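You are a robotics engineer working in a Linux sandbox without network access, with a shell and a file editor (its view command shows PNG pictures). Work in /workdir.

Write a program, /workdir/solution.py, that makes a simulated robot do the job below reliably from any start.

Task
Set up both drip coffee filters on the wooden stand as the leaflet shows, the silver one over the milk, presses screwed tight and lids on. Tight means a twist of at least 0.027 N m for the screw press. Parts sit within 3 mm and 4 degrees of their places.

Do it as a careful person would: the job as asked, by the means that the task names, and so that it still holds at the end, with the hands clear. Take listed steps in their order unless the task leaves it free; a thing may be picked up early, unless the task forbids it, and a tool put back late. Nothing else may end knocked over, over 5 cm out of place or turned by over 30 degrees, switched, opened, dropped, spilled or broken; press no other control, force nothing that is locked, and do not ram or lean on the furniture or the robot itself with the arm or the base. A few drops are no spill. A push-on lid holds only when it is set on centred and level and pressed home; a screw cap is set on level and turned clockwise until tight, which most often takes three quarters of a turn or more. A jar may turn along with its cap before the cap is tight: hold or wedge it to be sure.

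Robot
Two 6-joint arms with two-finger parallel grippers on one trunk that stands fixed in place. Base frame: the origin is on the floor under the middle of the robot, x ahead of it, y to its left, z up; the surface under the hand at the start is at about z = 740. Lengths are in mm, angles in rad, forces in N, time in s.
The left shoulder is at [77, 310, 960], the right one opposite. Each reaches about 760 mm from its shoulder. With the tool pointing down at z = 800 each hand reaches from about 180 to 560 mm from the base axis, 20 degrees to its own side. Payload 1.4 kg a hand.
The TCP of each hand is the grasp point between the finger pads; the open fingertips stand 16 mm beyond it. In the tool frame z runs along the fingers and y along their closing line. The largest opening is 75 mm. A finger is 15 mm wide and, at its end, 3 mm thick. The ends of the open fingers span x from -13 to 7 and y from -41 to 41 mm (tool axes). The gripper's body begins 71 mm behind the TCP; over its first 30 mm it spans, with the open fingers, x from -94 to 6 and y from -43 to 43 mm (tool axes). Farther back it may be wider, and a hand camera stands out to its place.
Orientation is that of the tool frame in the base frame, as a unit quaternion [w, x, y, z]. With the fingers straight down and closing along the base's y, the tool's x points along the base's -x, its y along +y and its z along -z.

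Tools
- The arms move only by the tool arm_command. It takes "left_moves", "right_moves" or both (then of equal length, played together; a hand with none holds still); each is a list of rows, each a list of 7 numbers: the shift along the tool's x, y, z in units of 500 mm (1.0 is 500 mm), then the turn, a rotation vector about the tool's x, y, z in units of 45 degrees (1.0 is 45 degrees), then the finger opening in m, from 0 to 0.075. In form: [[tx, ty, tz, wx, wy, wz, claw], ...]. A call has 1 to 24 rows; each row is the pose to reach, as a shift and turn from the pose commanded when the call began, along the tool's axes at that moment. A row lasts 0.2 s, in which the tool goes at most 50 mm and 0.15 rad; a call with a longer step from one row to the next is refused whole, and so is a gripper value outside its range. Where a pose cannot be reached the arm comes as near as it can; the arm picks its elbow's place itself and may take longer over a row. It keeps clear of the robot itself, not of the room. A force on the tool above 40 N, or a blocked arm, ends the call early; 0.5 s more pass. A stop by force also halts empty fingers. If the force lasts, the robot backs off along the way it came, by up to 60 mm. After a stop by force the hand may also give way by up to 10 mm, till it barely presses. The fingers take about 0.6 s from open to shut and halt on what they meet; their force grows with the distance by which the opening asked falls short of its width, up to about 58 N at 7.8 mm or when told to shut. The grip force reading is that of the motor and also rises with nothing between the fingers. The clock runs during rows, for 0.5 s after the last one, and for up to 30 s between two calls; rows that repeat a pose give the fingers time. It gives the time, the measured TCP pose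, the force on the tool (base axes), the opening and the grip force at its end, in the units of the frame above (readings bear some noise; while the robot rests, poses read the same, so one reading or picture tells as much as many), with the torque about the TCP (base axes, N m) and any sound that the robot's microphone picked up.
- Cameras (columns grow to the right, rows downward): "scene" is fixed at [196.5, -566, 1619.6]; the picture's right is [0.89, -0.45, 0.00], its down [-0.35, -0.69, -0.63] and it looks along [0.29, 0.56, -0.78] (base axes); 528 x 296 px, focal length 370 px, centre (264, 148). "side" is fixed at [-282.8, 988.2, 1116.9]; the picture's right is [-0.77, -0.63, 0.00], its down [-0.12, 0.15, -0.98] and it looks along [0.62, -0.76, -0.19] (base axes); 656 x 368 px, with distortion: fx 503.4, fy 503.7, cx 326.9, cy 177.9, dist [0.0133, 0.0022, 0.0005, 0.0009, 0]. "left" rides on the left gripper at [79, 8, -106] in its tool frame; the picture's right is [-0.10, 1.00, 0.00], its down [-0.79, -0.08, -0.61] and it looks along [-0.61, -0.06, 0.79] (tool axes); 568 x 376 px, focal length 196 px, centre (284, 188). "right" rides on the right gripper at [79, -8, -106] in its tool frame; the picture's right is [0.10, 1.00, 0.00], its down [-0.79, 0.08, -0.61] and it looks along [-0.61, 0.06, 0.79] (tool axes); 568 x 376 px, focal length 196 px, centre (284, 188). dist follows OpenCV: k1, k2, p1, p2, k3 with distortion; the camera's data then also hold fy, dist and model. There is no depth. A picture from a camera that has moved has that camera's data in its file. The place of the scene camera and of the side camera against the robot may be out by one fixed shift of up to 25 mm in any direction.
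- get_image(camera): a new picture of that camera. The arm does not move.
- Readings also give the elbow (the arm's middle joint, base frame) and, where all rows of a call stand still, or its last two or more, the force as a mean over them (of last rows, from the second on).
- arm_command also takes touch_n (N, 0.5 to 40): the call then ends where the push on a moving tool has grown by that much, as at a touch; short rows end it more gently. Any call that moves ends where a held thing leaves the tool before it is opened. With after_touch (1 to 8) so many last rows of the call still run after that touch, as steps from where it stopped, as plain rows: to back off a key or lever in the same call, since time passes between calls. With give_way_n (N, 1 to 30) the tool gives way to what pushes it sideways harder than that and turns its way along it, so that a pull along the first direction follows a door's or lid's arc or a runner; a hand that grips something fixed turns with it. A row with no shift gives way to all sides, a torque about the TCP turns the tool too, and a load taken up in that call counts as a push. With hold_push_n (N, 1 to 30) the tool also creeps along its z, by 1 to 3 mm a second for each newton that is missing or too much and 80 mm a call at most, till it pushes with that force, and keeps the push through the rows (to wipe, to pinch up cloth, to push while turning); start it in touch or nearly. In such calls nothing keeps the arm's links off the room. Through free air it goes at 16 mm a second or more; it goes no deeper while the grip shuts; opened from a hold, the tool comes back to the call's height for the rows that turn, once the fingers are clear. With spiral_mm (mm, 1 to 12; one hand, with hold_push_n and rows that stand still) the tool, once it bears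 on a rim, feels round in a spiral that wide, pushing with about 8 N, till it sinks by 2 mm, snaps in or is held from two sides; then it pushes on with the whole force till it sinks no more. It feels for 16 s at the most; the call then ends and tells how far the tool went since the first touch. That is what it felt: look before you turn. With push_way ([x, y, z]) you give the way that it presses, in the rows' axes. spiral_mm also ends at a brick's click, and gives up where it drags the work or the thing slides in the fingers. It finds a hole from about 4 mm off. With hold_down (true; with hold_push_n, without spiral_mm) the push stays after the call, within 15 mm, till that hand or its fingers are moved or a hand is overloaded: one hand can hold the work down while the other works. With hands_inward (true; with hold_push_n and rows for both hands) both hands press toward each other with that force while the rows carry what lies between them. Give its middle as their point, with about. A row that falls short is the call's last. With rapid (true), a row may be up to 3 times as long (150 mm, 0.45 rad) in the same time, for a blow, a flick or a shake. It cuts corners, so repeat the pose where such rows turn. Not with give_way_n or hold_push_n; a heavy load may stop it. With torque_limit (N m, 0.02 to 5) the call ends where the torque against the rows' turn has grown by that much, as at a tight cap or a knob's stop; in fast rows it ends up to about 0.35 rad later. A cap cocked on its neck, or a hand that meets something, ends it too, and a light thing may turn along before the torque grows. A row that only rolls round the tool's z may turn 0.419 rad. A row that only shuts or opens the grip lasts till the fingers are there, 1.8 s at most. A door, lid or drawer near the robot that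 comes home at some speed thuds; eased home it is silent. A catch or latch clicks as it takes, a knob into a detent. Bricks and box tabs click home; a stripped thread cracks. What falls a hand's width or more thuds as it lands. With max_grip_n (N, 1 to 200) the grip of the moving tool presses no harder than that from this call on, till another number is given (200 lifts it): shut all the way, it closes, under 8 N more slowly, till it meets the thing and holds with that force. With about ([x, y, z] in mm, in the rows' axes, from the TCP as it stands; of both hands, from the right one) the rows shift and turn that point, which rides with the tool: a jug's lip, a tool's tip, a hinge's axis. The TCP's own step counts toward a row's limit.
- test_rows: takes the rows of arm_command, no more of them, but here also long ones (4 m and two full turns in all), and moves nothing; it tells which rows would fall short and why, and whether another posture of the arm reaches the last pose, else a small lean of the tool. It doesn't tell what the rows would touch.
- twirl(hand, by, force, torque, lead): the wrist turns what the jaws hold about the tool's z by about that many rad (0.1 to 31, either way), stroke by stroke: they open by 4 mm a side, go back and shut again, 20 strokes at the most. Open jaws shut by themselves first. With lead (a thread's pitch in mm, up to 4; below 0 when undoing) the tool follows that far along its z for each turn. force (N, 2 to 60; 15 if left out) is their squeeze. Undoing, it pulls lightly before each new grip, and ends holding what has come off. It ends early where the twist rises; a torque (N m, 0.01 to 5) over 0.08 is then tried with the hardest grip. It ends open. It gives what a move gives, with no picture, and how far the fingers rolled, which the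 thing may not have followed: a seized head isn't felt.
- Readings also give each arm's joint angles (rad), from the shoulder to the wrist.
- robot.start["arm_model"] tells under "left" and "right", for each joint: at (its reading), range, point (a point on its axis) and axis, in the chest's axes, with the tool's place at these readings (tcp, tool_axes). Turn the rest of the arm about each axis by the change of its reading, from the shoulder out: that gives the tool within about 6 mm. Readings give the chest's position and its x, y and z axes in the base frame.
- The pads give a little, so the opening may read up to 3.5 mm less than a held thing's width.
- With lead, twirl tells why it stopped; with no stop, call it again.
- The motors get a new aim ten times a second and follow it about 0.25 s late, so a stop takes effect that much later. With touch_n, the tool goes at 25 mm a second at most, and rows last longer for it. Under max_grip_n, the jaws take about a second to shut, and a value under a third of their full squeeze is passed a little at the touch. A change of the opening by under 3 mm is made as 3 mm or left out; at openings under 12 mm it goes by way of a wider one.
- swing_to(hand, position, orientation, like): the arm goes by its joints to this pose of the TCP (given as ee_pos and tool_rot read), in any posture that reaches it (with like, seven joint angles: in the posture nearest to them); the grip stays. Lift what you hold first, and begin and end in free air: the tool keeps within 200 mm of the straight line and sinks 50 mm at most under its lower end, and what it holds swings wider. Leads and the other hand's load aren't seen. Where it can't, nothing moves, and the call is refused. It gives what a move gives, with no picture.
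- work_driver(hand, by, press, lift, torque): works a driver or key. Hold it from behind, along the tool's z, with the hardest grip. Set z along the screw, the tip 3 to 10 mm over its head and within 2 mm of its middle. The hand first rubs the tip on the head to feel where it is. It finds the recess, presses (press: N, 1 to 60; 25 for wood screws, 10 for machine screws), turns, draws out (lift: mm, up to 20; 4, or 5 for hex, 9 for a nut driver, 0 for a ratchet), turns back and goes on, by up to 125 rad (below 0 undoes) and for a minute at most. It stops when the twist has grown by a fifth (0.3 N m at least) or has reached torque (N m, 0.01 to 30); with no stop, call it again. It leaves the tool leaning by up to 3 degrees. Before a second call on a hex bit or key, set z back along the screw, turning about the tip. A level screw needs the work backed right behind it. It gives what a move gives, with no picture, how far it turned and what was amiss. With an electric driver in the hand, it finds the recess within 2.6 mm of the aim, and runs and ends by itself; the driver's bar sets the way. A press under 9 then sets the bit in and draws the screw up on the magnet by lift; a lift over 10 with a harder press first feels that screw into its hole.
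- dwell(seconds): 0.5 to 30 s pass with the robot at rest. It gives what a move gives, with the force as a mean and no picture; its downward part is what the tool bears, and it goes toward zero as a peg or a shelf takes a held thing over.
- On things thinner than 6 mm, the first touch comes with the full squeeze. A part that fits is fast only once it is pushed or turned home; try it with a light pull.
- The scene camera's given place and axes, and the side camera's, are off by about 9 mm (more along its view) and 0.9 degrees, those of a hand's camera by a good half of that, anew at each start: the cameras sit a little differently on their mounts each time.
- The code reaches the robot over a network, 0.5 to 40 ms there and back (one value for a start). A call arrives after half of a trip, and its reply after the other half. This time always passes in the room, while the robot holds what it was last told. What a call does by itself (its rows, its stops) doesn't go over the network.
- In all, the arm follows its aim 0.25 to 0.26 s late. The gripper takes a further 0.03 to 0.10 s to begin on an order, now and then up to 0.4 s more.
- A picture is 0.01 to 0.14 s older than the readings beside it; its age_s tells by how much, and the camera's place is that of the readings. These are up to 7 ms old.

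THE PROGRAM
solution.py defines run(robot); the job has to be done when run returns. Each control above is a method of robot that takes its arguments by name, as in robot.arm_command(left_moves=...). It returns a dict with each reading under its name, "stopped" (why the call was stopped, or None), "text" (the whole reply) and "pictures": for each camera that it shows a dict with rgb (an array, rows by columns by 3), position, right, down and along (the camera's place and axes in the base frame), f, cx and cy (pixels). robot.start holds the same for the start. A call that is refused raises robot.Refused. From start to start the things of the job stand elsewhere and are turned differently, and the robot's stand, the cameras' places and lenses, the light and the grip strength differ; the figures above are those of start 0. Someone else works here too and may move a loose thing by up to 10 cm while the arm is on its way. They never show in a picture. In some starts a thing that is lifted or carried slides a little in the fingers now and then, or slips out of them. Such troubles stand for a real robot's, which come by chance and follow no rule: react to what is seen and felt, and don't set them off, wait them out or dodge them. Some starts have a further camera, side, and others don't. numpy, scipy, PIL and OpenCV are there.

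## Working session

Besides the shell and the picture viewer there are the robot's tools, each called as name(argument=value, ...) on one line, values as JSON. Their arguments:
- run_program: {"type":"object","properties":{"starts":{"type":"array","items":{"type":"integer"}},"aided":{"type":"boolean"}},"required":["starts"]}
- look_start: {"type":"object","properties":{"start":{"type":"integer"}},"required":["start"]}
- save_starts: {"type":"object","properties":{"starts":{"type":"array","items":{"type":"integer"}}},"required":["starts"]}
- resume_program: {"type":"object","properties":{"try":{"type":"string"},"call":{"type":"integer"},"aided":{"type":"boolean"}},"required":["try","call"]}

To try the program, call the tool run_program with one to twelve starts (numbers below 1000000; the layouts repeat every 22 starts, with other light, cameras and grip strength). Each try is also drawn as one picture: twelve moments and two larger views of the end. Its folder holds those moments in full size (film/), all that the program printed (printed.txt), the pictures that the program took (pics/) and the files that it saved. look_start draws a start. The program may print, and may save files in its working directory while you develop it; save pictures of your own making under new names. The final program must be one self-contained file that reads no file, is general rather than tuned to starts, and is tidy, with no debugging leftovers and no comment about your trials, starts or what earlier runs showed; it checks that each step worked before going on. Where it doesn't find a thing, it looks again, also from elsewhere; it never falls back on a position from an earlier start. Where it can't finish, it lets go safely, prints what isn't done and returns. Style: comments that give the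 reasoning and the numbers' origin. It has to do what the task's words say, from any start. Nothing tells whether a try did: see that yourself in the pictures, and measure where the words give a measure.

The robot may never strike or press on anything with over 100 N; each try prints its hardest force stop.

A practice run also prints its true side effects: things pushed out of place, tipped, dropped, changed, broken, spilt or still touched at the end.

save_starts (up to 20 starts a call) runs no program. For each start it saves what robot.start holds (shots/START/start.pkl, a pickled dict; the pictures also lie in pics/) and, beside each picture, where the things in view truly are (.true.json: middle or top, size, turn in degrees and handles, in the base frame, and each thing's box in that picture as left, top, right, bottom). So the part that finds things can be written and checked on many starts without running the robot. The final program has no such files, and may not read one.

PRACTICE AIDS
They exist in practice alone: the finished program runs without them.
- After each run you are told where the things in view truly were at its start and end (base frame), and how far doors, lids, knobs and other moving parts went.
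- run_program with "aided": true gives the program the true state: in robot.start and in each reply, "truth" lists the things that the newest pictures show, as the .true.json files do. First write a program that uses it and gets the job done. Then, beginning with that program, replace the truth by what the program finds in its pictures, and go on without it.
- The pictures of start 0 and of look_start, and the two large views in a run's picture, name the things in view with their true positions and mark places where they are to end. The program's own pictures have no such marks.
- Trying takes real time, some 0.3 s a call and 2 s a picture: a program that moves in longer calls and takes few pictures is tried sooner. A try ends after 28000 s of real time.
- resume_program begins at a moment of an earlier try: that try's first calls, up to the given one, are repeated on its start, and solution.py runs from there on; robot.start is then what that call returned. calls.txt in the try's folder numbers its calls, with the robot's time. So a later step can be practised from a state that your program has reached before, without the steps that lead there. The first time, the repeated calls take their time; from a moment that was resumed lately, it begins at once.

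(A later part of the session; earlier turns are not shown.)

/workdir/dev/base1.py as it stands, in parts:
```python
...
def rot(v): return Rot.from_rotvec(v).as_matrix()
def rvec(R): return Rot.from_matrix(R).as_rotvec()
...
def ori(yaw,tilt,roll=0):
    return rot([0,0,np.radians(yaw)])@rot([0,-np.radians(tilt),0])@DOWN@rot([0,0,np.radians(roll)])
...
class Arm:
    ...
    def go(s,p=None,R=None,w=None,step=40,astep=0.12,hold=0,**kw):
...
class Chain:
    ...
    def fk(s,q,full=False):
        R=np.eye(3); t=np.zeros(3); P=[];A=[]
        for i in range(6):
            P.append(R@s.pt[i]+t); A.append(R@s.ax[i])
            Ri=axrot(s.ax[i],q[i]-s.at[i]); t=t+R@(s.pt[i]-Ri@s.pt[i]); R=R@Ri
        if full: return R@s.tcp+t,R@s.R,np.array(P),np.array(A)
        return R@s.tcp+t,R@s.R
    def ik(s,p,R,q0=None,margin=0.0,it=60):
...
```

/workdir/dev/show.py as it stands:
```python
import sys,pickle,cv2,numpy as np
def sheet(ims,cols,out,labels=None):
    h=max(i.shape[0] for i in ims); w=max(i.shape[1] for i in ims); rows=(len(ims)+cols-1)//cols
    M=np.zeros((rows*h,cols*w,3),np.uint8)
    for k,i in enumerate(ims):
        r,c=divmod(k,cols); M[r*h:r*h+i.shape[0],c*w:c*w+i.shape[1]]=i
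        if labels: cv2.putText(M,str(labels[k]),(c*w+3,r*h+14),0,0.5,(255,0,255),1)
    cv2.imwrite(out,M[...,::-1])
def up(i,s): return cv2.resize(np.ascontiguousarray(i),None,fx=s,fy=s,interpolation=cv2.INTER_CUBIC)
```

```bash
cd /workdir; cat > dev/fitarm.py <<'E'
import sys; sys.path.insert(0,'/workdir/dev')
from calib import *
np.set_printoptions(precision=2,suppress=True,linewidth=170)
def Q(q): return Rot.from_quat(np.roll(q,-1)).as_matrix()
for s in (0,5,9,13):
  st=pickle.load(open(f'/workdir/shots/{s}/start.pkl','rb')); A=pickle.load(open(f'/workdir/dev/cal{s}.pkl','rb'))
  for h in ('left','right'):
    C=Chain(st,h); O=[o for o in A if o['h']==h]
    for o in O:
        o['q']=np.array(o['last'][h+'_joint angles'])[J]; o['fk']=C.fk(o['q'],True)
        o['Rt']=Q(o['last'][h+'_tool_rot']); o['pt']=np.array(o['last'][h+'_ee_pos'])
    if s==0: print('fk err',np.std([o['fk'][0]-o['pt'] for o in O],0),np.mean([o['fk'][0]-o['pt'] for o in O],0),'cam in tool',np.mean([o['Rt'].T@(o['c0']-o['pt']) for o in O],0),np.std([o['Rt'].T@(o['c0']-o['pt']) for o in O],0))
    def pred(x,o,mode):
        p,R,P,Ax=o['fk']; dq=x[:6]*np.pi/180
        if mode>0:
            m=[(P[2]+P[1])/2,(P[2]+P[3])/2,P[3],P[4],P[5],(P[5]+p)/2]; w=[0.9,0.8,0.4,0.4,0.4,0.5]; first=[1,2,2,3,4,5]
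            tq=np.array([sum(wk*np.cross(mk-P[i],[0,0,-9.81])@Ax[i] for mk,wk,f in zip(m,w,first) if f>=i)/1000 for i in range(6)])
            dq=dq+np.r_[0,x[12:15],0,0]*tq*np.pi/180
        p2,R2=C.fk(o['q']+dq); dR=R2@R.T
        Rc=dR@o['R0']; c=p2+dR@(o['c0']-p)
        return c+Rc@x[6:9],Rc@rot(x[9:12]*np.pi/180)
    for mode in (0,1):
        def res(x):
            r=[]
            for o in O:
                c,R=pred(x,o,mode); r.append(np.r_[c-o['c'],4*np.degrees(rvec(R@o['R'].T))])
            return np.r_[np.ravel(r),x[:6]/10,x[6:9]/10,x[9:12]/1,x[12:]/2]
        f=least_squares(res,np.zeros(15),loss='soft_l1'); r=f.fun[:6*len(O)].reshape(-1,6)
        print(s,h[0],'dq',f.x[:6],'cam',f.x[6:9].round(1),f.x[9:12].round(1),'flex',f.x[12:],'mad',1.48*np.median(abs(r),0)/[1,1,1,4,4,4])
E
python3 dev/fitarm.py
```

```text
fk err [0.22 0.29 0.31] [0.14 0.07 0.06] cam in tool [  79.3     7.88 -106.31] [0.17 0.21 0.14]
0 l dq [-0.38  0.66 -0.01  1.62  0.15 -3.1 ] cam [ 3.4  1.1 -0.5] [0.1 0.2 0.1] flex [0. 0. 0.] mad [0.77 1.48 1.65 0.65 0.13 0.13]
0 l dq [ -0.37   0.65 -14.52   3.     0.16  -3.11] cam [ 3.3 -0.1 -0.7] [-0.   0.3  0.1] flex [ 0.04  2.39 -1.46] mad [0.64 1.3  1.4  0.58 0.18 0.14]
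fk err [0.22 0.31 0.23] [-0.04 -0.11  0.21] cam in tool [  79.06   -7.96 -106.03] [0.22 0.31 0.19]
0 r dq [-0.29 -0.49  0.18  0.19 -0.73 -0.75] cam [-0.4 -2.8  1.5] [0.1 0.1 0.1] flex [0. 0. 0.] mad [1.01 0.75 1.7  0.38 0.2  0.22]
0 r dq [-0.31 -0.61  0.37  0.07 -0.75 -0.77] cam [-0.3 -3.9  2.2] [0.2 0.1 0.1] flex [ 0.01 -0.08  0.68] mad [1.03 0.91 1.66 0.42 0.2  0.22]
5 l dq [ 1.1  -0.6   0.64 -3.3   1.01  2.43] cam [ -2.3   1.  -12.8] [-0.4 -0.  -0.1] flex [0. 0. 0.] mad [1.86 5.25 3.53 0.3  0.28 0.15]
5 l dq [ 1.26 -1.71  9.45 -4.23  1.16  2.56] cam [-1.7 -2.4 -9.8] [-0.3 -0.1 -0.1] flex [ 0.09 -1.61  2.78] mad [1.36 4.57 1.97 0.44 0.27 0.14]
5 r dq [ 0.57 -0.82  1.77 -6.35  0.86 -2.21] cam [ 10.6  -5.5 -24.2] [ 0.  -0.3 -0.7] flex [0. 0. 0.] mad [ 2.18 10.49  4.63  0.2   0.18  0.21]
5 r dq [ 0.55 -1.07 25.41 -8.6   0.93 -2.23] cam [ 10.6  -5.6 -23.7] [ 0.  -0.2 -0.7] flex [ 0.01 -4.1   4.07] mad [ 1.78 10.58  1.58  0.22  0.17  0.21]
9 l dq [-0.03 -1.73  2.1  -2.7  -1.33  3.19] cam [ 2.7 -6.5 -4.7] [0.  0.3 0.1] flex [0. 0. 0.] mad [1.37 2.53 2.17 0.18 0.18 0.1 ]
9 l dq [ 0.   -2.46 11.97 -3.9  -1.34  3.22] cam [ 3.  -8.2 -3.2] [0.1 0.3 0.1] flex [ 0.07 -1.73  2.35] mad [1.34 2.49 0.96 0.22 0.19 0.09]
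9 r dq [0.51 0.48 0.25 1.19 3.39 1.86] cam [-5.8  7.7  5. ] [ 0.5 -0.1  0. ] flex [0. 0. 0.] mad [1.4  2.22 1.67 0.31 0.18 0.19]
9 r dq [ 0.57  1.5  -3.99  1.81  3.46  1.91] cam [-6.4  9.   2.8] [ 0.3 -0.1  0.1] flex [-0.07  0.75 -1.54] mad [1.55 1.96 0.94 0.33 0.2  0.19]
13 l dq [-0.01 -0.19  0.48  0.18  0.23  1.48] cam [-4.8 -6.5 11.1] [ 0.3 -0.1  0.1] flex [0. 0. 0.] mad [0.65 0.83 1.11 0.34 0.16 0.16]
13 l dq [ 0.02 -0.65 -2.54  0.4   0.27  1.5 ] cam [-4.8 -7.9 12. ] [ 0.3 -0.2  0. ] flex [0.05 0.46 0.22] mad [0.46 0.81 1.18 0.33 0.13 0.16]
13 r dq [-0.56  0.8  -1.16  3.24  0.52 -1.91] cam [ 1.3  3.8 -6.9] [0.1 0.4 0.3] flex [0. 0. 0.] mad [1.15 2.98 2.45 0.32 0.1  0.17]
13 r dq [-0.56  1.39 -8.38  4.12  0.58 -1.91] cam [ 1.5  3.7 -7.4] [0.  0.5 0.3] flex [-0.04  1.2  -1.22] mad [0.99 3.05 1.83 0.28 0.2  0.16]
```

```bash
cd /workdir; cat > dev/fitarm2.py <<'E'
import sys; sys.path.insert(0,'/workdir/dev')
from calib import *
np.set_printoptions(precision=2,suppress=True,linewidth=190)
def Q(q): return Rot.from_quat(np.roll(q,-1)).as_matrix()
for s in (0,5,9,13):
  st=pickle.load(open(f'/workdir/shots/{s}/start.pkl','rb')); A=pickle.load(open(f'/workdir/dev/cal{s}.pkl','rb'))
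  for h in ('left','right'):
    C=Chain(st,h); O=[o for o in A if o['h']==h]
    for o in O:
        o['q']=np.array(o['last'][h+'_joint angles'])[J]; o['fk']=C.fk(o['q'],True)
    def pred(x,o,mode):
        p,R,P,Ax=o['fk']; dq=x[:6]*np.pi/180
        p2,R2=C.fk(o['q']+dq); dR=R2@R.T
        if mode==1: p2=p2+x[12:15]
        if mode==2: p2=p+x[12:15]
        if mode==3: p2=C.fk(o['q']+x[15:21]*np.pi/180)[0]
        if mode==4: p2=C.fk(o['q']+x[15:21]*np.pi/180)[0]+x[12:15]
        Rc=dR@o['R0']; c=p2+dR@(o['c0']-p)
        return c+Rc@x[6:9],Rc@rot(x[9:12]*np.pi/180)
    for mode in (1,2,3):
        def res(x):
            r=[]
            for o in O:
                c,R=pred(x,o,mode); r.append(np.r_[c-o['c'],4*np.degrees(rvec(R@o['R'].T))])
            return np.r_[np.ravel(r),x[:6]/10,x[6:9]/10,x[9:12]/1,x[12:]/20]
        f=least_squares(res,np.zeros(21),loss='soft_l1'); r=f.fun[:6*len(O)].reshape(-1,6)
        print(s,h[0],mode,'dq',f.x[:6],'cam',f.x[6:9].round(1),f.x[9:12].round(1),'x',(f.x[12:15] if mode<3 else f.x[15:]).round(1),'mad',1.48*np.median(abs(r),0)/[1,1,1,4,4,4])
E
python3 dev/fitarm2.py
```

```text
0 l 1 dq [-0.2   0.13  0.37  2.07  0.13 -2.98] cam [ 2.3 -0.7 -5. ] [-0.1  0.4  0.2] x [ 7.7 -3.3 -2.1] mad [0.64 0.55 1.25 0.49 0.19 0.13]
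0 l 2 dq [-0.68  0.74  0.74  0.74  0.27 -3.36] cam [ 5.3 -9.  -5. ] [ 0.1  0.  -0. ] x [ 2.7 -0.1  0.8] mad [1.33 1.61 1.18 0.7  0.18 0.14]
0 l 3 dq [-0.65  0.88  0.88  0.88  0.07 -3.2 ] cam [-10.8  -5.2  -0.5] [-0.2  0.2  0.3] x [ -1.   -0.8   1.1  -0.1  -1.4 -21.9] mad [0.82 1.58 0.58 0.48 0.18 0.13]
0 r 1 dq [-0.44 -0.4   0.24 -0.02 -0.69 -0.88] cam [-1.5 -0.4  0.6] [0.2 0.2 0.2] x [-1.9  1.5 -1.7] mad [0.78 0.95 1.74 0.4  0.2  0.21]
0 r 2 dq [-1.2  -0.02 -0.01 -0.02 -0.6  -1.57] cam [-3.1 -0.8  0.3] [0.  0.5 0.4] x [-2.4  0.4 -0.6] mad [0.79 1.02 2.35 0.44 0.18 0.21]
0 r 3 dq [-1.06 -0.01 -0.01 -0.01 -0.67 -1.42] cam [ 0.4 -1.7  1.2] [0.  0.4 0.3] x [-1.  -0.4  0.4  0.1 -2.7 -4.1] mad [0.87 0.78 1.58 0.45 0.21 0.21]
5 l 1 dq [ 0.33  0.07 -0.29 -3.32  1.11  1.63] cam [ 2.8  6.  -4.5] [-0.2 -0.3 -0.4] x [-16.9  -1.1  -1.3] mad [0.8  1.05 1.55 0.4  0.27 0.13]
5 l 2 dq [-0.25 -1.1  -1.1  -1.1   1.1   1.09] cam [ 2.7 12.7 -0.8] [-0.5 -0.5 -0.6] x [-9.  -3.7 -1.7] mad [2.12 4.67 1.74 0.35 0.29 0.14]
5 l 3 dq [-0.92 -1.23 -1.24 -1.23  0.94  0.48] cam [  9.4   9.2 -13.7] [-0.2 -0.6 -0.7] x [ 0.7  1.7 -1.3 -0.4 -0.6 13.5] mad [2.16 3.79 1.14 0.39 0.29 0.13]
5 r 1 dq [-0.13 -0.01 -0.71 -4.79  0.91 -3.25] cam [-1.1 -3.7 -9.7] [ 0.  -0.2 -0.2] x [-24.2   8.2  -1.9] mad [0.78 0.96 1.06 0.24 0.16 0.2 ]
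5 r 2 dq [-0.06 -1.81 -1.82 -1.81  0.85 -3.21] cam [-5.1  1.7 -3.7] [ 0.  -0.3 -0.2] x [-9.8 10.3  3.5] mad [1.72 6.03 2.87 0.23 0.16 0.2 ]
5 r 3 dq [-0.34 -1.9  -1.9  -1.9   0.89 -3.34] cam [ -1.5   6.3 -20.7] [ 0.2 -0.1 -0.2] x [-0.4  2.8 -2.1 -0.4 -3.9  4.2] mad [2.13 5.93 1.73 0.27 0.09 0.2 ]
9 l 1 dq [-0.38 -0.29  0.08 -2.24 -1.33  2.87] cam [ 3.5 -4.6 -0.9] [0.1 0.2 0. ] x [-11.2   2.8  -1.9] mad [0.46 0.84 0.94 0.22 0.12 0.09]
9 l 2 dq [-0.5  -0.79 -0.79 -0.79 -1.2   2.81] cam [ 1.   0.2 -0. ] [ 0. -0. -0.] x [-5.8 -0.1 -2.2] mad [1.55 1.88 1.38 0.21 0.18 0.09]
9 l 3 dq [-0.6  -0.83 -0.83 -0.83 -1.33  2.7 ] cam [ 2.1  2.5 -6.6] [ 0.2  0.1 -0. ] x [-0.5  1.2 -0.2  0.2 -2.6  0.9] mad [0.93 1.89 1.41 0.21 0.12 0.08]
9 r 1 dq [0.51 0.04 0.24 2.04 3.38 1.8 ] cam [-5.5  2.   1.6] [ 0.2 -0.2  0. ] x [ 7.9  5.7 -0.5] mad [0.54 0.62 0.89 0.35 0.14 0.19]
9 r 2 dq [0.07 0.7  0.7  0.7  3.27 1.41] cam [-6.6 -2.4 -0.7] [ 0.3 -0.1  0.1] x [ 3.8  0.9 -0.5] mad [1.22 1.77 0.87 0.37 0.15 0.19]
9 r 3 dq [0.1  0.78 0.78 0.78 3.32 1.57] cam [1.5 0.1 6. ] [ 0.1 -0.1 -0.1] x [ 0.  -0.9  1.1 -0.4  1.6 -8.7] mad [1.41 1.43 0.72 0.36 0.14 0.19]
13 l 1 dq [-0.03 -0.19 -0.16  0.8   0.23  1.46] cam [-4.8 -4.9 10.3] [ 0.3 -0.1  0.1] x [-0.1 -0.1 -4.5] mad [0.59 0.87 1.13 0.34 0.16 0.16]
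13 l 2 dq [-0.21  0.08  0.08  0.08  0.3   1.27] cam [-5.4 -6.2 10.3] [ 0.5 -0.2 -0. ] x [-1.6  1.1 -1.7] mad [0.56 1.2  1.15 0.32 0.15 0.15]
13 l 3 dq [-0.17  0.12  0.12  0.12  0.26  1.19] cam [ 2.6 -5.7  9.7] [ 0.4 -0.1 -0.1] x [-0.3  0.3  0.1  0.6 -0.6 10.9] mad [0.72 0.96 0.99 0.33 0.18 0.16]
13 r 1 dq [ 0.06 -0.2  -1.22  4.52  0.42 -1.27] cam [  4.2   2.9 -11.7] [-0.   0.2  0.1] x [12.  -1.2 -8.2] mad [0.68 0.91 1.92 0.36 0.14 0.15]
13 r 2 dq [-1.43  0.93  0.93  0.93  0.53 -2.59] cam [  4.3 -12.9  -7.7] [0.1 0.8 0.5] x [ 4.7 -5.6 11.8] mad [1.91 4.48 2.2  0.28 0.17 0.18]
13 r 3 dq [-1.06  0.99  0.99  0.99  0.5  -2.39] cam [ 1.4  1.6 -5.9] [-0.   0.5  0.4] x [-1.1  0.4 -1.1  3.1 -1.1 -2.3] mad [1.35 4.14 2.52 0.27 0.1  0.16]
```

```bash
cd /workdir
cat dev/base1.py > solution.py; cat >> solution.py <<'E'
def run(robot):
    h='right'; A=Arm(robot,h); C=Chain(robot.start,h); rec=[]
    def note(tag): rec.append((A.tag,A.p.copy(),A.R.copy(),{k:v for k,v in A.last.items() if k not in('pictures','truth')}))
    A.note=note; A.tag='go'
    p=np.array([480,-60,900.]); R=ori(30,25)
    A.go(p,R)
    for i in range(2):
        A.last=robot.dwell(seconds=2); A.tag='dwell'; note('')
    for ax in (2,0,1):
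        A.tag='ax%d'%ax
        for d in list(range(2,17,2))+list(range(14,-17,-2))+list(range(-14,1,2)):
            A.go(p+np.eye(3)[ax]*d)
    rng=np.random.default_rng(0); A.tag='rnd'
    for i in range(40):
        A.go(p+rng.normal(0,15,3),ori(30+rng.normal(0,4),25+rng.normal(0,4),rng.normal(0,4)))
    for t in (0,20,40,-12):
        A.tag='go'; p=np.array([330 if t<30 else 400,-200,790.]); A.go(p+[0,0,30],ori(10,t),w=0.02); A.go(p)
        A.tag='touch%d'%t
        for z in range(770,734,-3): A.go([p[0],p[1],z],hold=2)
        A.tag='go'; A.go(p+[0,0,30])
    A.tag='touchn'; A.go([330,-200,790],ori(10,15)); A.go([330,-200,730],step=5,touch_n=3); print(A.last['text']); A.go(hold=2);A.go(hold=2)
    A.go(A.p+[0,0,80])
    pickle.dump(rec,open('rec.pkl','wb'))
E
```

```text
(no output)
```

run_program(starts=[0])

```text
start 0: the program ran to its end; ended at 193 s after 204 calls; force stops 0; side effects: none; picture: runs/006_start0/film.png
truly, at the start (base frame, mm): wooden coffee stand middle [475.0, -27.0, 750.0], turned 171.0 degrees; glass of condensed milk middle [628.0, 272.0, 789.0], turned -165.0 degrees; silver filter saucer middle [542.0, -183.0, 756.0], turned 147.0 degrees; silver filter chamber middle [620.0, 400.0, 774.0], turned 61.0 degrees; silver filter lid middle [460.0, 390.0, 760.0], turned -117.0 degrees; empty coffee tumbler middle [649.0, -217.0, 789.0], turned -23.0 degrees; red filter saucer middle [490.0, 215.0, 756.0], turned -79.0 degrees; red filter chamber middle [571.0, -356.0, 774.0], turned 41.0 degrees; red filter lid middle [475.0, -347.0, 760.0], turned -55.0 degrees; screw press middle [666.0, 190.0, 764.0], turned -105.0 degrees; screw press middle [668.0, -314.0, 764.0], turned -29.0 degrees; coffee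 glass board middle [552.0, 293.0, 744.0], turned -79.0 degrees; blue washing trug middle [585.0, -567.0, 782.0], turned 180.0 degrees; yellow t-shirt middle [594.0, -570.0, 777.0], its own corners (two of the hem, then the upper outer ends) [[590.0, -491.0, 746.0], [598.0, -563.0, 746.0], [496.0, -619.0, 746.0], [671.0, -516.0, 746.0]], the middle of its top edge [571.0, -654.0, 750.0], 21% lying open; drip filter board middle [572.0, -312.0, 744.0], turned -90.0 degrees
truly, at the end (base frame, mm): wooden coffee stand middle [475.0, -27.0, 750.0], turned 171.0 degrees; glass of condensed milk middle [628.0, 272.0, 789.0], turned -165.0 degrees; silver filter saucer middle [542.0, -183.0, 756.0], turned 147.0 degrees; silver filter chamber middle [620.0, 400.0, 774.0], turned 61.0 degrees; silver filter lid middle [460.0, 390.0, 760.0], turned -117.0 degrees; empty coffee tumbler middle [649.0, -217.0, 789.0], turned -23.0 degrees; red filter saucer middle [490.0, 215.0, 756.0], turned -79.0 degrees; red filter chamber middle [571.0, -356.0, 774.0], turned 41.0 degrees; red filter lid middle [475.0, -347.0, 760.0], turned -55.0 degrees; screw press middle [666.0, 190.0, 764.0], turned -105.0 degrees; screw press middle [668.0, -314.0, 764.0], turned -29.0 degrees; drip filter board middle [572.0, -312.0, 744.0], turned -90.0 degrees; coffee glass board middle [552.0, 293.0, 744.0], turned -79.0 degrees
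time_s: 189.6
left_ee_pos: [273.8, 445.8, 962.1]
left_tool_rot: [-0.005, 0.0, 1.0, 0.004]
left_contact_force: [-0.4, 0.5, 0.2]
left_wrist_torque: [-0.01, 0.05, 0.0]
left_grip_width: 75.0
left_gripper_force: 0.1
left_joint angles: [-0.508, 0.099, 0.0, 1.794, 1.255, 1.583, -0.508]
left_elbow: [99.9, 322.0, 1223.1]
right_ee_pos: [333.5, -199.2, 757.5]
right_tool_rot: [0.134, -0.087, 0.987, 0.014]
right_contact_force: [-0.2, 0.1, 1.2]
right_wrist_torque: [0.01, 0.01, 0.02]
right_grip_width: 20.4
right_gripper_force: 0.5
right_joint angles: [0.351, 0.391, 0.0, 2.358, 0.126, 1.613, 0.171]
right_elbow: [173.1, -259.0, 1203.8]
right joints allow a turn about the tool's z of: [1.92, -2.269]
chest position: [0.1, 0.0, 960.2]
chest axes: [[1.0, 0.0, 0.0], [0.0, 1.0, 0.0], [0.0, 0.0, 1.0]]
stopped in row 10 (right hand): the force on the tool changed by as much as was asked; the commanded pose now lies on the row's line, as far along as the tool got
```

```bash
cd /workdir; python3 - <<'E'
import sys; sys.path.insert(0,'dev')
from calib import *
np.set_printoptions(precision=1,suppress=True,linewidth=190)
st=pickle.load(open('shots/0/start.pkl','rb')); C=Chain(st,'right')
rec=pickle.load(open('runs/006_start0/rec.pkl','rb')); q=None; qm0=None
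for i,(tag,p,R,l) in enumerate(rec):
    q,e=C.ik(p,R,q); qm=np.array(l['right_joint angles'])[J]
    if tag in('dwell','ax2') or (tag=='ax0' and i%2) or (tag=='ax1' and i%2) or (tag=='rnd' and i%2):
        print(tag,p,np.array(l['right_ee_pos'])-p,((qm-q)*1000).round().astype(int),((qm-qm0)*1000).round().astype(int))
    qm0=qm
for i,(tag,p,R,l) in enumerate(rec):
    if tag.startswith('touch'): print(tag,p[2].round(1),np.array(l['right_ee_pos']),l['right_contact_force'])
E
```

```text
dwell [480. -60. 900.] [-2.5 -1.6  1.4] [ -1 -12  12   1   0  -3] [0 0 0 0 0 0]
dwell [480. -60. 900.] [-2.2 -1.4  1.6] [ -1 -12  12   1   0  -3] [0 0 0 0 0 0]
ax2 [480. -60. 902.] [-1.2 -0.5  0.8] [ 1 -9 11 -6  0 -3] [ 2  1 -7  0  0  0]
ax2 [480. -60. 904.] [-0.7 -0.6 -0.2] [ -1  -9  16 -12   0  -3] [-2 -1 -1  2  0  0]
ax2 [480. -60. 906.] [-0.6 -0.3 -0.7] [  1  -8  16 -14   0  -3] [ 2  0 -6  5  0  0]
ax2 [480. -60. 908.] [-1.3 -0.8 -2.4] [ -1  -7  20 -14   0  -3] [-2  0 -3  7  0  0]
ax2 [480. -60. 910.] [-0.9 -0.6 -2.1] [ -1  -6  17 -15   0  -3] [ 0  0 -9  7  0  0]
ax2 [480. -60. 912.] [-0.9 -0.3 -2.4] [  1  -5  16 -13   0  -3] [ 2  0 -7  9  0  0]
ax2 [480. -60. 914.] [-1.  -0.2 -3.4] [  1  -4  18 -15   0  -3] [ 0  0 -5  5  0  0]
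ax2 [480. -60. 916.] [-0.7 -0.3 -3.1] [  1  -3  15 -14   0  -3] [ 0  0 -9  9  0  0]
ax2 [480. -60. 914.] [-0.6 -0.4 -1.3] [-1 -3  9 -6  0 -3] [-2  1  0  0  0  0]
ax2 [480. -60. 912.] [-0.6 -0.4  0.8] [ 1 -5  4 -1  0 -3] [ 2 -1  2 -2  0  0]
ax2 [480. -60. 910.] [0.7 0.  2.9] [-1 -6 -2  2  0 -3] [-2  0  0 -4  0  0]
ax2 [480. -60. 908.] [0.4 0.9 4. ] [ 1 -7 -5  3  0 -3] [ 2  0  3 -7  0  0]
ax2 [480. -60. 906.] [0.7 0.7 4.6] [ 1 -8 -4  2  0 -3] [ 0  0  7 -8  0  0]
ax2 [480. -60. 904.] [1.3 0.9 6.1] [ 1 -8 -9  3  0 -3] [ 0  1  2 -6  0  0]
ax2 [480. -60. 902.] [0.4 0.8 5.2] [ 1 -9 -4  4  0 -3] [ 0  0 11 -7  0  0]
ax2 [480. -60. 900.] [0.6 0.4 5.6] [  1 -11  -3   3   0  -3] [ 0  0  7 -8  0  0]
ax2 [480. -60. 898.] [0.9 0.6 6.3] [  1 -10  -7   5   0  -3] [ 0  2  1 -5  0  0]
ax2 [480. -60. 896.] [0.8 0.5 5.7] [ -1 -11  -4   5   0  -3] [-2  0  9 -7  0  0]
ax2 [480. -60. 894.] [0.6 0.6 5.2] [  1 -11  -1   1   0  -1] [  2   2   9 -11   0   2]
ax2 [480. -60. 892.] [1.3 1.  6.4] [  1 -10  -5   4   0  -1] [ 0  2  2 -5  0  0]
ax2 [480. -60. 890.] [0.6 0.6 6.6] [  1 -12  -3   4   0  -1] [ 0  0  7 -7  0  0]
ax2 [480. -60. 888.] [1.2 0.6 7.1] [ -1 -14  -4   4   0  -1] [-2  0  5 -7  0  0]
ax2 [480. -60. 886.] [0.5 1.3 7.7] [  1 -15  -2   4   0  -1] [ 2  0  7 -7  0  0]
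ax2 [480. -60. 884.] [1.4 1.1 7.5] [  1 -12  -5   4   0  -1] [ 0  5  2 -7  0  0]
ax2 [480. -60. 886.] [1.3 1.2 5.5] [  1 -10   0  -3   0  -1] [0 0 0 0 0 0]
ax2 [480. -60. 888.] [1.1 1.2 3.5] [ 1 -8  5 -8  0 -1] [0 0 0 2 0 0]
ax2 [480. -60. 890.] [0.2 0.6 1.4] [  1  -7   9 -10   0  -1] [ 0  0 -2  5  0  0]
ax2 [480. -60. 892.] [-0.4 -0.3 -1. ] [ -1  -7  14 -12   0  -1] [-2 -2  0  5  0  0]
ax2 [480. -60. 894.] [-0.6 -0.4 -1.1] [ -1  -6  13 -11   0  -3] [ 0  0 -7  9  0 -2]
ax2 [480. -60. 896.] [-0.9 -0.5 -2. ] [ -1  -4  15 -11   0  -3] [ 0  0 -4  7  0  0]
ax2 [480. -60. 898.] [ 0.  -0.2 -2.6] [ -1  -3  13 -13   0  -1] [ 0  0 -7  5  0  2]
ax2 [480. -60. 900.] [-0.4 -0.1 -3.3] [ -1  -2  14 -15   0  -3] [ 0  0 -5  5  0 -2]
ax0 [482. -60. 900.] [0.1 0.2 0.8] [  1  -7  10 -11   1  -1] [  0   2 -16   9   0   0]
ax0 [486. -60. 900.] [-0.3  1.7  1.7] [  4 -10  10 -11   3   3] [  0   9 -14   5   0   0]
ax0 [490. -60. 900.] [-0.9  2.1  2.5] [  5 -11  11 -10   5   7] [ -2   9 -13   5   0   0]
ax0 [494. -60. 900.] [-1.   1.3  2.7] [  4 -14  15 -11   6   8] [-3  5 -8  4  0 -1]
ax0 [494. -60. 900.] [1.  1.5 2.9] [ 2 -5 -1 -4  6  6] [ 0 -2  0  0  2  0]
ax0 [490. -60. 900.] [-0.4 -0.3 -4. ] [ 2  8 -2  2  5  2] [ 2 -2 19 -4  0  0]
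ax0 [486. -60. 900.] [-0.3 -1.3 -6.1] [-2 14 -2  3  3 -2] [ 0 -7 16 -7  0  0]
ax0 [482. -60. 900.] [ 0.8 -1.5 -6.2] [-4 17 -7  3  1 -4] [ 0 -6 12 -5  0  0]
ax0 [478. -60. 900.] [ 0.1 -0.8 -6.6] [-1 17 -4  3 -1 -2] [ 3 -7 14 -6  0  4]
ax0 [474. -60. 900.] [ 0.1 -0.9 -5.7] [-2 15 -6  4 -1 -4] [ 2 -7  7 -3  2  1]
ax0 [470. -60. 900.] [ 0.  -0.9 -6.4] [-3 17 -5  1 -3 -4] [ 2 -3  8 -4  0  4]
ax0 [466. -60. 900.] [-0.3 -1.1 -5.6] [-3 13 -2  2 -2 -5] [ 3 -9 14 -5  2  3]
ax0 [466. -60. 900.] [-2.2 -1.8 -6.3] [-1  8  7 -1 -1 -3] [ 0  2 -1  0  0  0]
ax0 [470. -60. 900.] [-1.7 -0.5 -1.6] [ 1 -6 13 -8 -1  1] [ -1   0 -16   1   0   0]
ax0 [474. -60. 900.] [-0.8  1.3  2.6] [  3 -13  12 -10   1   3] [ -2   5 -13   4   0   0]
ax0 [478. -60. 900.] [-1.2  1.6  1.6] [  4 -11  15 -14   3   6] [-2  7 -9  2  0 -2]
ax1 [480. -58. 900.] [-0.2  0.4  2.2] [  1 -13  12 -12   3   4] [  0   3 -11   6   0   1]
ax1 [480. -54. 900.] [ 0.1 -1.   2.5] [ -2 -12  14 -12  -1  -3] [ 2  5 -5  2  0  0]
ax1 [480. -50. 900.] [ 0.  -0.9  2.2] [ -2 -14  16 -12  -3  -4] [ 7  4 -5  2  0  6]
ax1 [480. -46. 900.] [ 0.5 -0.5  2.9] [ -3 -13  11  -9  -2  -3] [  5   5 -12   7   2   6]
ax1 [480. -46. 900.] [0.5 0.7 2.4] [ 0 -9  6 -9 -2 -2] [-2  0  0  0 -2 -2]
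ax1 [480. -50. 900.] [0.7 2.8 1.3] [ 3  0 -3 -3  1  4] [-2  0  5  0  0  0]
ax1 [480. -54. 900.] [-0.7  2.4 -2.6] [ 5  9 -3  0  4  8] [-2  0  7 -2  0 -2]
ax1 [480. -58. 900.] [-0.4  1.5 -5.5] [ 4 15 -7  2  6  6] [-4  0  3 -1 -2 -4]
ax1 [480. -62. 900.] [-0.7  1.  -5.4] [ 5 14 -6  3  7  6] [-4 -6  7 -4 -2 -4]
ax1 [480. -66. 900.] [-1.3  0.8 -6.1] [ 3 16 -3  3  7  8] [-6 -6 11 -3 -2 -2]
ax1 [480. -70. 900.] [-1.1  0.9 -6.3] [ 4 14 -2  1  8  8] [-4 -5  9 -5 -2 -4]
ax1 [480. -74. 900.] [-0.3  0.7 -5.8] [ 4 16 -5  4  9  6] [-5 -1  6 -2 -1 -6]
ax1 [480. -74. 900.] [-1.5 -0.5 -6.4] [ 2 10  5 -1  9  5] [0 0 0 0 2 0]
ax1 [480. -70. 900.] [-1.9 -2.3 -6. ] [-1  5 14 -6  5 -1] [ 3  2 -3  0  0  1]
ax1 [480. -66. 900.] [-0.2 -1.8 -2. ] [ -2  -3  14 -11   2  -4] [ 5  2 -6  0  0  4]
ax1 [480. -62. 900.] [ 0.1 -1.2  1.2] [ -2 -11  15 -13  -1  -4] [ 5  0 -5  1  0  5]
rnd [481.9 -62.  909.6] [0.2 0.6 2.8] [ 2 -7  1 -2  3 -6] [  -4   42 -117  117   -1    9]
rnd [445.1 -63.3 881.3] [ 1.1 -0.3 -3.1] [ -1  14 -11   7   3   5] [  33 -214  410 -190    3  -19]
rnd [493.6 -58.6 888.8] [-0.5  1.9 -0.9] [ 3  6 -8  4  2 -7] [-26  -1  50 -56  49 101]
rnd [470.2 -61.9 911.8] [0.8 0.6 3.9] [  2 -13   9 -11   8   1] [  -7   84 -243  236  -21    1]
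rnd [507.  -40.3 905.4] [ 1.3 -1.1  4.5] [ -6 -16  11 -11  -6   1] [  12  120 -280  232   28  -13]
rnd [473.5 -77.5 926.1] [-0.9  0.  -4.9] [ 1 10  0  1 -3 -9] [ -53 -112  121 -106    4   40]
rnd [495.1 -69.3 927.3] [  0.5   1.3 -11.1] [  2  20   7 -13   6   3] [-45 -16  -3  87 -40 -77]
rnd [460.8 -50.5 908.7] [-0.   1.6 -6.8] [  5  21 -13   5   6   0] [-33 -79 134 -16 -61  28]
rnd [482.4 -68.8 879.9] [-3.8  1.4 -9.1] [ 6 19  0  6 -1  1] [-54 -24 138 -99  -2 -11]
rnd [446.2 -54.2 891.3] [ 0.9 -2.1 -4.6] [-4 15 -9  7  2  5] [  70  -75  226 -183   -9  -49]
rnd [491.8 -47.3 901.1] [-0.8 -0.5  1.6] [  2 -10  12  -7   2  -4] [  70  134 -147   82   94   56]
rnd [485.4 -40.2 899.8] [-1.1  0.7 -6.2] [  5  16 -10  10  10   3] [  -7  -39   63 -195  -59  -74]
rnd [484.8 -65.4 871.5] [ 0.7 -0.   2.4] [  2 -11  10 -11   7  -2] [ -93  164 -175   72  -16   -2]
rnd [484.5 -61.6 882.2] [-1.5  2.  -4.9] [ 4 14 -5  4 -4 -4] [ -7  -2  30 -59  54 179]
rnd [504.7 -46.2 916. ] [-3.4 -1.2  1.6] [  2 -16  19  -2   2  -9] [-13  75 -99 -49 -13  96]
rnd [476.9 -75.6 909.2] [-1.1  1.6 -3.6] [ 5  9 -3  3  1 -3] [ -16 -194  239 -139   16  113]
rnd [496.3 -60.8 895.8] [-0.5 -0.6  1.4] [ 2 -8  7 -3  7  4] [ -69    1   42  -79  -61 -156]
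rnd [492.1 -67.1 902.5] [-1.6  0.9 -6.8] [ 3 15 -3  3  1 -7] [-46 -54  56 -80   3  42]
rnd [479.9 -68.4 887. ] [ 0.6  0.8 -4.1] [ 2 13 -7  0  7  5] [ -70  -82  175  -76 -100 -402]
rnd [472.9 -75.1 889.5] [-0.5  1.1 -5.1] [ 1 14 -3  0 -4 -8] [-44 -49  93 -59  70 252]
touch0 770.0 [ 332.  -199.6  773.3] [0.4, 0.2, -0.3]
touch0 767.0 [ 332.3 -199.6  770.4] [-0.2, 0.6, 0.1]
touch0 764.0 [ 332.3 -199.6  767.1] [-0.5, -0.2, 0.7]
touch0 761.0 [ 332.6 -199.6  763.6] [-0.8, -0.6, -0.4]
touch0 758.0 [ 333.1 -199.5  760.8] [0.2, -0.2, 0.3]
touch0 755.0 [ 332.  -200.   757.7] [-0.7, -0.6, -0.4]
touch0 752.0 [ 332.5 -200.   756.1] [0.6, -0.8, 3.3]
touch0 749.0 [ 332.5 -199.9  755.9] [-0.3, -0.1, 4.6]
touch0 746.0 [ 332.5 -199.9  755.8] [-0.6, 0.1, 7.1]
touch0 743.0 [ 332.4 -199.9  755.6] [-0.5, -0.7, 9.6]
touch0 740.0 [ 332.3 -199.7  755.2] [-0.7, 0.9, 10.5]
touch0 737.0 [ 332.3 -199.4  755. ] [-1.7, 0.3, 14.0]
touch20 770.0 [ 331.8 -199.4  772.1] [0.1, -0.9, -0.3]
touch20 767.0 [ 332.1 -199.   768.7] [-0.8, -0.2, 0.9]
touch20 764.0 [ 332.1 -199.4  765.7] [-0.4, -0.5, 0.0]
touch20 761.0 [ 332.4 -199.6  763.1] [-0.2, 0.1, 0.1]
touch20 758.0 [ 332.4 -199.2  760.4] [-0.3, 0.8, 0.8]
touch20 755.0 [ 331.9 -199.4  757.4] [-1.0, -0.2, 2.1]
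touch20 752.0 [ 331.8 -199.3  757.2] [-3.1, -1.1, 7.2]
touch20 749.0 [ 331.9 -199.5  756.9] [-2.3, -0.7, 12.2]
touch20 746.0 [ 332.1 -199.6  756.8] [-4.4, -0.8, 14.7]
touch20 743.0 [ 332.1 -199.6  756.6] [-4.9, -1.8, 19.9]
touch20 740.0 [ 332.1 -199.6  756.4] [-6.5, -0.7, 24.0]
touch20 737.0 [ 332.  -199.5  756.2] [-8.9, -1.3, 28.8]
touch40 770.0 [ 401.1 -198.   772.4] [-1.0, -0.5, 1.0]
touch40 767.0 [ 400.5 -198.4  769.5] [-0.1, -0.5, 0.8]
touch40 764.0 [ 401.1 -198.1  767.1] [-0.1, -0.1, 0.0]
touch40 761.0 [ 400.9 -198.2  763.6] [-0.5, 1.2, 0.7]
touch40 758.0 [ 401.5 -197.9  760.8] [-0.3, -0.1, 0.6]
touch40 755.0 [ 401.2 -198.1  757.2] [0.4, 0.4, 0.3]
touch40 752.0 [ 401.3 -198.1  757. ] [-3.2, -0.4, 6.2]
touch40 749.0 [ 401.2 -198.2  756.7] [-6.4, -0.3, 11.4]
touch40 746.0 [ 401.3 -198.3  756.3] [-9.4, -0.9, 17.5]
touch40 743.0 [ 401.3 -198.3  756. ] [-11.5, -1.7, 20.7]
touch40 740.0 [ 401.4 -198.1  755.6] [-14.6, -2.5, 25.0]
touch40 737.0 [ 401.2 -198.2  755.4] [-18.6, -3.2, 29.5]
touch-12 770.0 [ 332.4 -199.7  773.6] [0.7, -0.5, 0.0]
touch-12 767.0 [ 331.8 -199.4  770.5] [-0.5, -0.3, -0.5]
touch-12 764.0 [ 332.5 -199.4  767.6] [0.3, 0.0, -0.3]
touch-12 761.0 [ 332.6 -199.7  765. ] [-0.5, 0.5, 0.3]
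touch-12 758.0 [ 332.8 -199.3  761.6] [0.5, 0.2, 0.7]
touch-12 755.0 [ 333.  -199.6  759. ] [0.4, -0.8, 0.5]
touch-12 752.0 [ 332.8 -199.6  757.4] [0.3, -0.3, 3.7]
touch-12 749.0 [ 332.9 -199.5  757.2] [0.2, 0.4, 4.2]
touch-12 746.0 [ 333.1 -199.4  756.9] [-0.7, 0.0, 5.7]
touch-12 743.0 [ 333.3 -199.4  757.1] [-0.1, 0.8, 6.6]
touch-12 740.0 [ 333.7 -199.2  756.8] [0.5, 0.1, 8.7]
touch-12 737.0 [ 333.8 -199.1  756.6] [0.4, 0.7, 10.6]
touchn 790.0 [ 331.1 -199.9  789.4] [0.0, 0.6, 0.2]
touchn 730.0 [ 333.5 -199.2  757.5] [-0.2, 0.1, 1.2]
touchn 730.0 [ 333.5 -199.2  757.5] [-0.6, -0.3, 0.8]
touchn 730.0 [ 333.5 -199.2  757.5] [0.0, -0.7, -0.3]
touchn 810.0 [ 331.  -201.3  833.6] [-0.2, 0.1, -1.9]
```

```bash
cd /workdir; python3 - <<'E'
import sys; sys.path.insert(0,'dev')
from calib import *
np.set_printoptions(precision=1,suppress=True,linewidth=190)
st=pickle.load(open('shots/0/start.pkl','rb')); C=Chain(st,'right')
rec=pickle.load(open('runs/006_start0/rec.pkl','rb'))
Qs=np.array([l['right_joint angles'] for t,p,R,l in rec if t.startswith('ax')])
for j in (0,1,3,4,5): print(j,(np.unique(Qs[:,j])*1000).round().astype(int)[:40])
print(np.array([l['left_ee_pos'] for t,p,R,l in rec]).std(0), np.array([l['left_joint angles'] for t,p,R,l in rec]).std(0)*1000)
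print((np.array([l['left_contact_force'] for t,p,R,l in rec]).std(0)*100), np.array([l['left_wrist_torque'] for t,p,R,l in rec]).std(0)*1000)
print(C.ik(np.array([680,80,1020.]),ori(np.radians(-10),np.radians(55)))[1], Chain(st,'left').ik(np.array([680,80,1020.]),ori(np.radians(-10),np.radians(55))))
for s in range(0,40,4):
    st=pickle.load(open(f'shots/{s}/start.pkl','rb')); print(s,st['chest position'],st['chest axes'][0],st['left_ee_pos'],[(k,round(p['f']),p['rgb'].shape[:2],'dist' in p) for k,p in st['pictures'].items()])
E
```

```text
0 [494 496 499 501 504 506 508 510 511 513 515 517 518 520 522 524 525 527 529 531 532 534 536 538 541 543 546 548]
1 [574 576 578 581 583 590 592 599 600 602 604 606 607 609 611 613 616 618 621 625 627 628 630 634 635 637 639 642 644 648 651 654 656 661 663 665 667]
3 [1262 1267 1278 1286 1295 1299 1306 1311 1312 1314 1316 1318 1319 1323 1325 1326 1328 1330 1332 1335 1337 1339 1342 1344 1346 1347 1349 1353 1354 1356 1363 1365 1367 1368 1370 1374 1375
 1377 1379 1382]
4 [686 688 693 698 700 707 709 710 712 714 716 717 719 721 723 724 726 728 730 733 735 737 738 740 742 744 745 747 749 750 752 754 756 757 761 763 764 768 770 771]
5 [1564 1566 1567 1569 1571 1573 1574 1576 1578 1580]
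[0.1 0.1 0. ] [0.3 0.  0.  0.  0.9 0.  0. ]
[47.3 47.3 51. ] [21.9 20.3 20.4]
104.67218599796541 (array([0.4, 1.2, 0. , 1. , 1.7, 0.1]), np.float64(7.746428804748219))
0 [0.1, 0.1, 960.1] [1.0, -0.0004, 0.0] [273.8, 445.9, 962.1] [('scene', 370, (296, 528), False), ('right', 196, (376, 568), False), ('left', 196, (376, 568), False), ('side', 503, (368, 656), True)]
4 [0.0, 0.1, 960.0] [1.0, 0.0, 0.0] [278.2, 439.8, 1007.7] [('scene', 278, (296, 528), False), ('right', 196, (376, 568), False), ('left', 196, (376, 568), False), ('side', 503, (368, 656), True)]
8 [-0.1, 0.2, 960.1] [1.0, -0.0004, 0.0] [252.5, 475.3, 962.6] [('scene', 407, (296, 528), False), ('right', 196, (376, 568), False), ('left', 196, (376, 568), False), ('side', 458, (368, 656), True)]
12 [-0.1, 0.0, 959.9] [1.0, -0.0004, 0.0] [278.4, 439.5, 1003.3] [('scene', 346, (296, 528), False), ('right', 196, (376, 568), False), ('left', 196, (376, 568), False), ('side', 503, (368, 656), True)]
16 [0.2, 0.0, 960.1] [1.0, -0.0004, 0.0] [295.0, 407.8, 961.5] [('scene', 303, (296, 528), False), ('right', 196, (376, 568), False), ('left', 196, (376, 568), False), ('side', 503, (368, 656), True)]
20 [-0.1, 0.1, 959.9] [1.0, -0.0004, 0.0] [264.2, 462.4, 963.1] [('scene', 407, (296, 528), False), ('right', 196, (376, 568), False), ('left', 196, (376, 568), False), ('side', 503, (368, 656), True)]
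24 [-0.0, -0.0, 960.0] [1.0, -0.0004, 0.0] [269.2, 454.5, 961.9] [('scene', 373, (296, 528), False), ('right', 196, (376, 568), False), ('left', 196, (376, 568), False), ('side', 503, (368, 656), True)]
28 [-0.0, 0.2, 960.0] [1.0, -0.0004, 0.0] [261.1, 465.5, 962.4] [('scene', 351, (296, 528), False), ('right', 196, (376, 568), False), ('left', 196, (376, 568), False), ('side', 503, (368, 656), True)]
32 [0.0, -0.0, 960.0] [1.0, -0.0004, 0.0] [279.6, 438.3, 1006.8] [('scene', 308, (296, 528), False), ('right', 196, (376, 568), False), ('left', 196, (376, 568), False), ('side', 503, (368, 656), True)]
36 [-0.0, -0.1, 960.0] [1.0, -0.0004, 0.0] [270.0, 453.4, 961.8] [('scene', 324, (296, 528), False), ('right', 196, (376, 568), False), ('left', 196, (376, 568), False), ('side', 503, (368, 656), True)]
```

```bash
cd /workdir; python3 - <<'E'
import sys; sys.path.insert(0,'dev')
from calib import *
np.set_printoptions(precision=1,suppress=True,linewidth=190)
for s in (0,5,9,13):
  st=pickle.load(open(f'shots/{s}/start.pkl','rb')); L=pickle.load(open(f'runs/005_start{s}/log.pkl','rb'))
  for h in ('left','right'):
    C=Chain(st,h); rows=[]; prev=None
    for e in L:
        if e['cam']!=h: continue
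        p,R=e['cmd']; qm=np.array(e['last'][h+'_joint angles'])[J]; q,_=C.ik(p,R,qm)
        if prev is not None and e['tag']=='cal':
            pb=p+(prev[0]-p)*0.03; Rb=rot(rvec(prev[1]@R.T)*0.03)@R; d=q-C.ik(pb,Rb,q)[0]
            P=C.fk(q,True)[2]; rows.append(np.r_[(qm-q)*1000,d*1000,np.linalg.norm(P[3][:2]-P[0][:2])/400])
        prev=(p,R)
    rows=np.array(rows); out=[]
    for j in range(6):
        m=abs(rows[:,6+j])>0.8; sg=np.sign(rows[m,6+j]); y=rows[m,j]; r=rows[m,12]-1
        A=np.c_[np.ones(m.sum()),-sg]
        if j==1: A=np.c_[A,r,-sg*r]
        x=np.linalg.lstsq(A,y,rcond=None)[0]; out.append(f'{x} sd{np.std(y-A@x):.1f}')
    print(s,h[0],' | '.join(out))
E
```

```text
0 l [-0.4  1.7] sd2.5 | [ 0.9 10.3  0.1 13. ] sd7.0 | [3.1 5.3] sd6.6 | [-0.2  5.5] sd4.0 | [-2.2  4. ] sd2.4 | [-1.5  3.9] sd3.3
0 r [0.9 0.9] sd2.6 | [ 0.8 10.2 -0.6 11.1] sd3.0 | [2.3 7.8] sd3.4 | [-2.   5.9] sd3.1 | [2.4 4.6] sd3.3 | [0.1 6.6] sd2.6
5 l [1.1 1.2] sd2.3 | [ 1.7 11.5  5.5 16. ] sd5.8 | [-1.3  6.6] sd8.9 | [0.8 4.5] sd5.4 | [0.6 6.2] sd3.2 | [0.3 3.6] sd2.9
5 r [-1.9  2.6] sd2.1 | [ 1.1  8.1  4.  -1.4] sd6.6 | [-0.2  4.3] sd12.0 | [0.4 4. ] sd9.1 | [-0.3  5. ] sd3.3 | [0.1 5.8] sd3.2
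9 l [1.1 2. ] sd2.4 | [ 5.7 11.9 16.2 13.9] sd6.5 | [7.5 0.7] sd10.1 | [-2.3  1.7] sd7.8 | [-0.1  6.5] sd2.5 | [0.9 5.9] sd2.6
9 r [-0.3  1.7] sd2.2 | [-0.   8.9 -9.5  8.5] sd5.4 | [-0.6  5.9] sd6.6 | [2.3 6.2] sd4.2 | [0.3 4.1] sd3.2 | [-0.2  3.8] sd2.9
13 l [3.1 1.2] sd4.4 | [ 2.1 11.1 -1.4 16.5] sd7.2 | [1.9 7.8] sd12.5 | [0.5 4.2] sd8.2 | [1.9 5.8] sd3.2 | [0.8 2.9] sd4.9
13 r [-1.3  2.6] sd3.5 | [ 4.2 13.1 17.5 21.2] sd8.6 | [4.1 8.2] sd10.8 | [-4.5  3.7] sd7.1 | [0.5 6.5] sd3.0 | [-0.5  5.6] sd3.5
```

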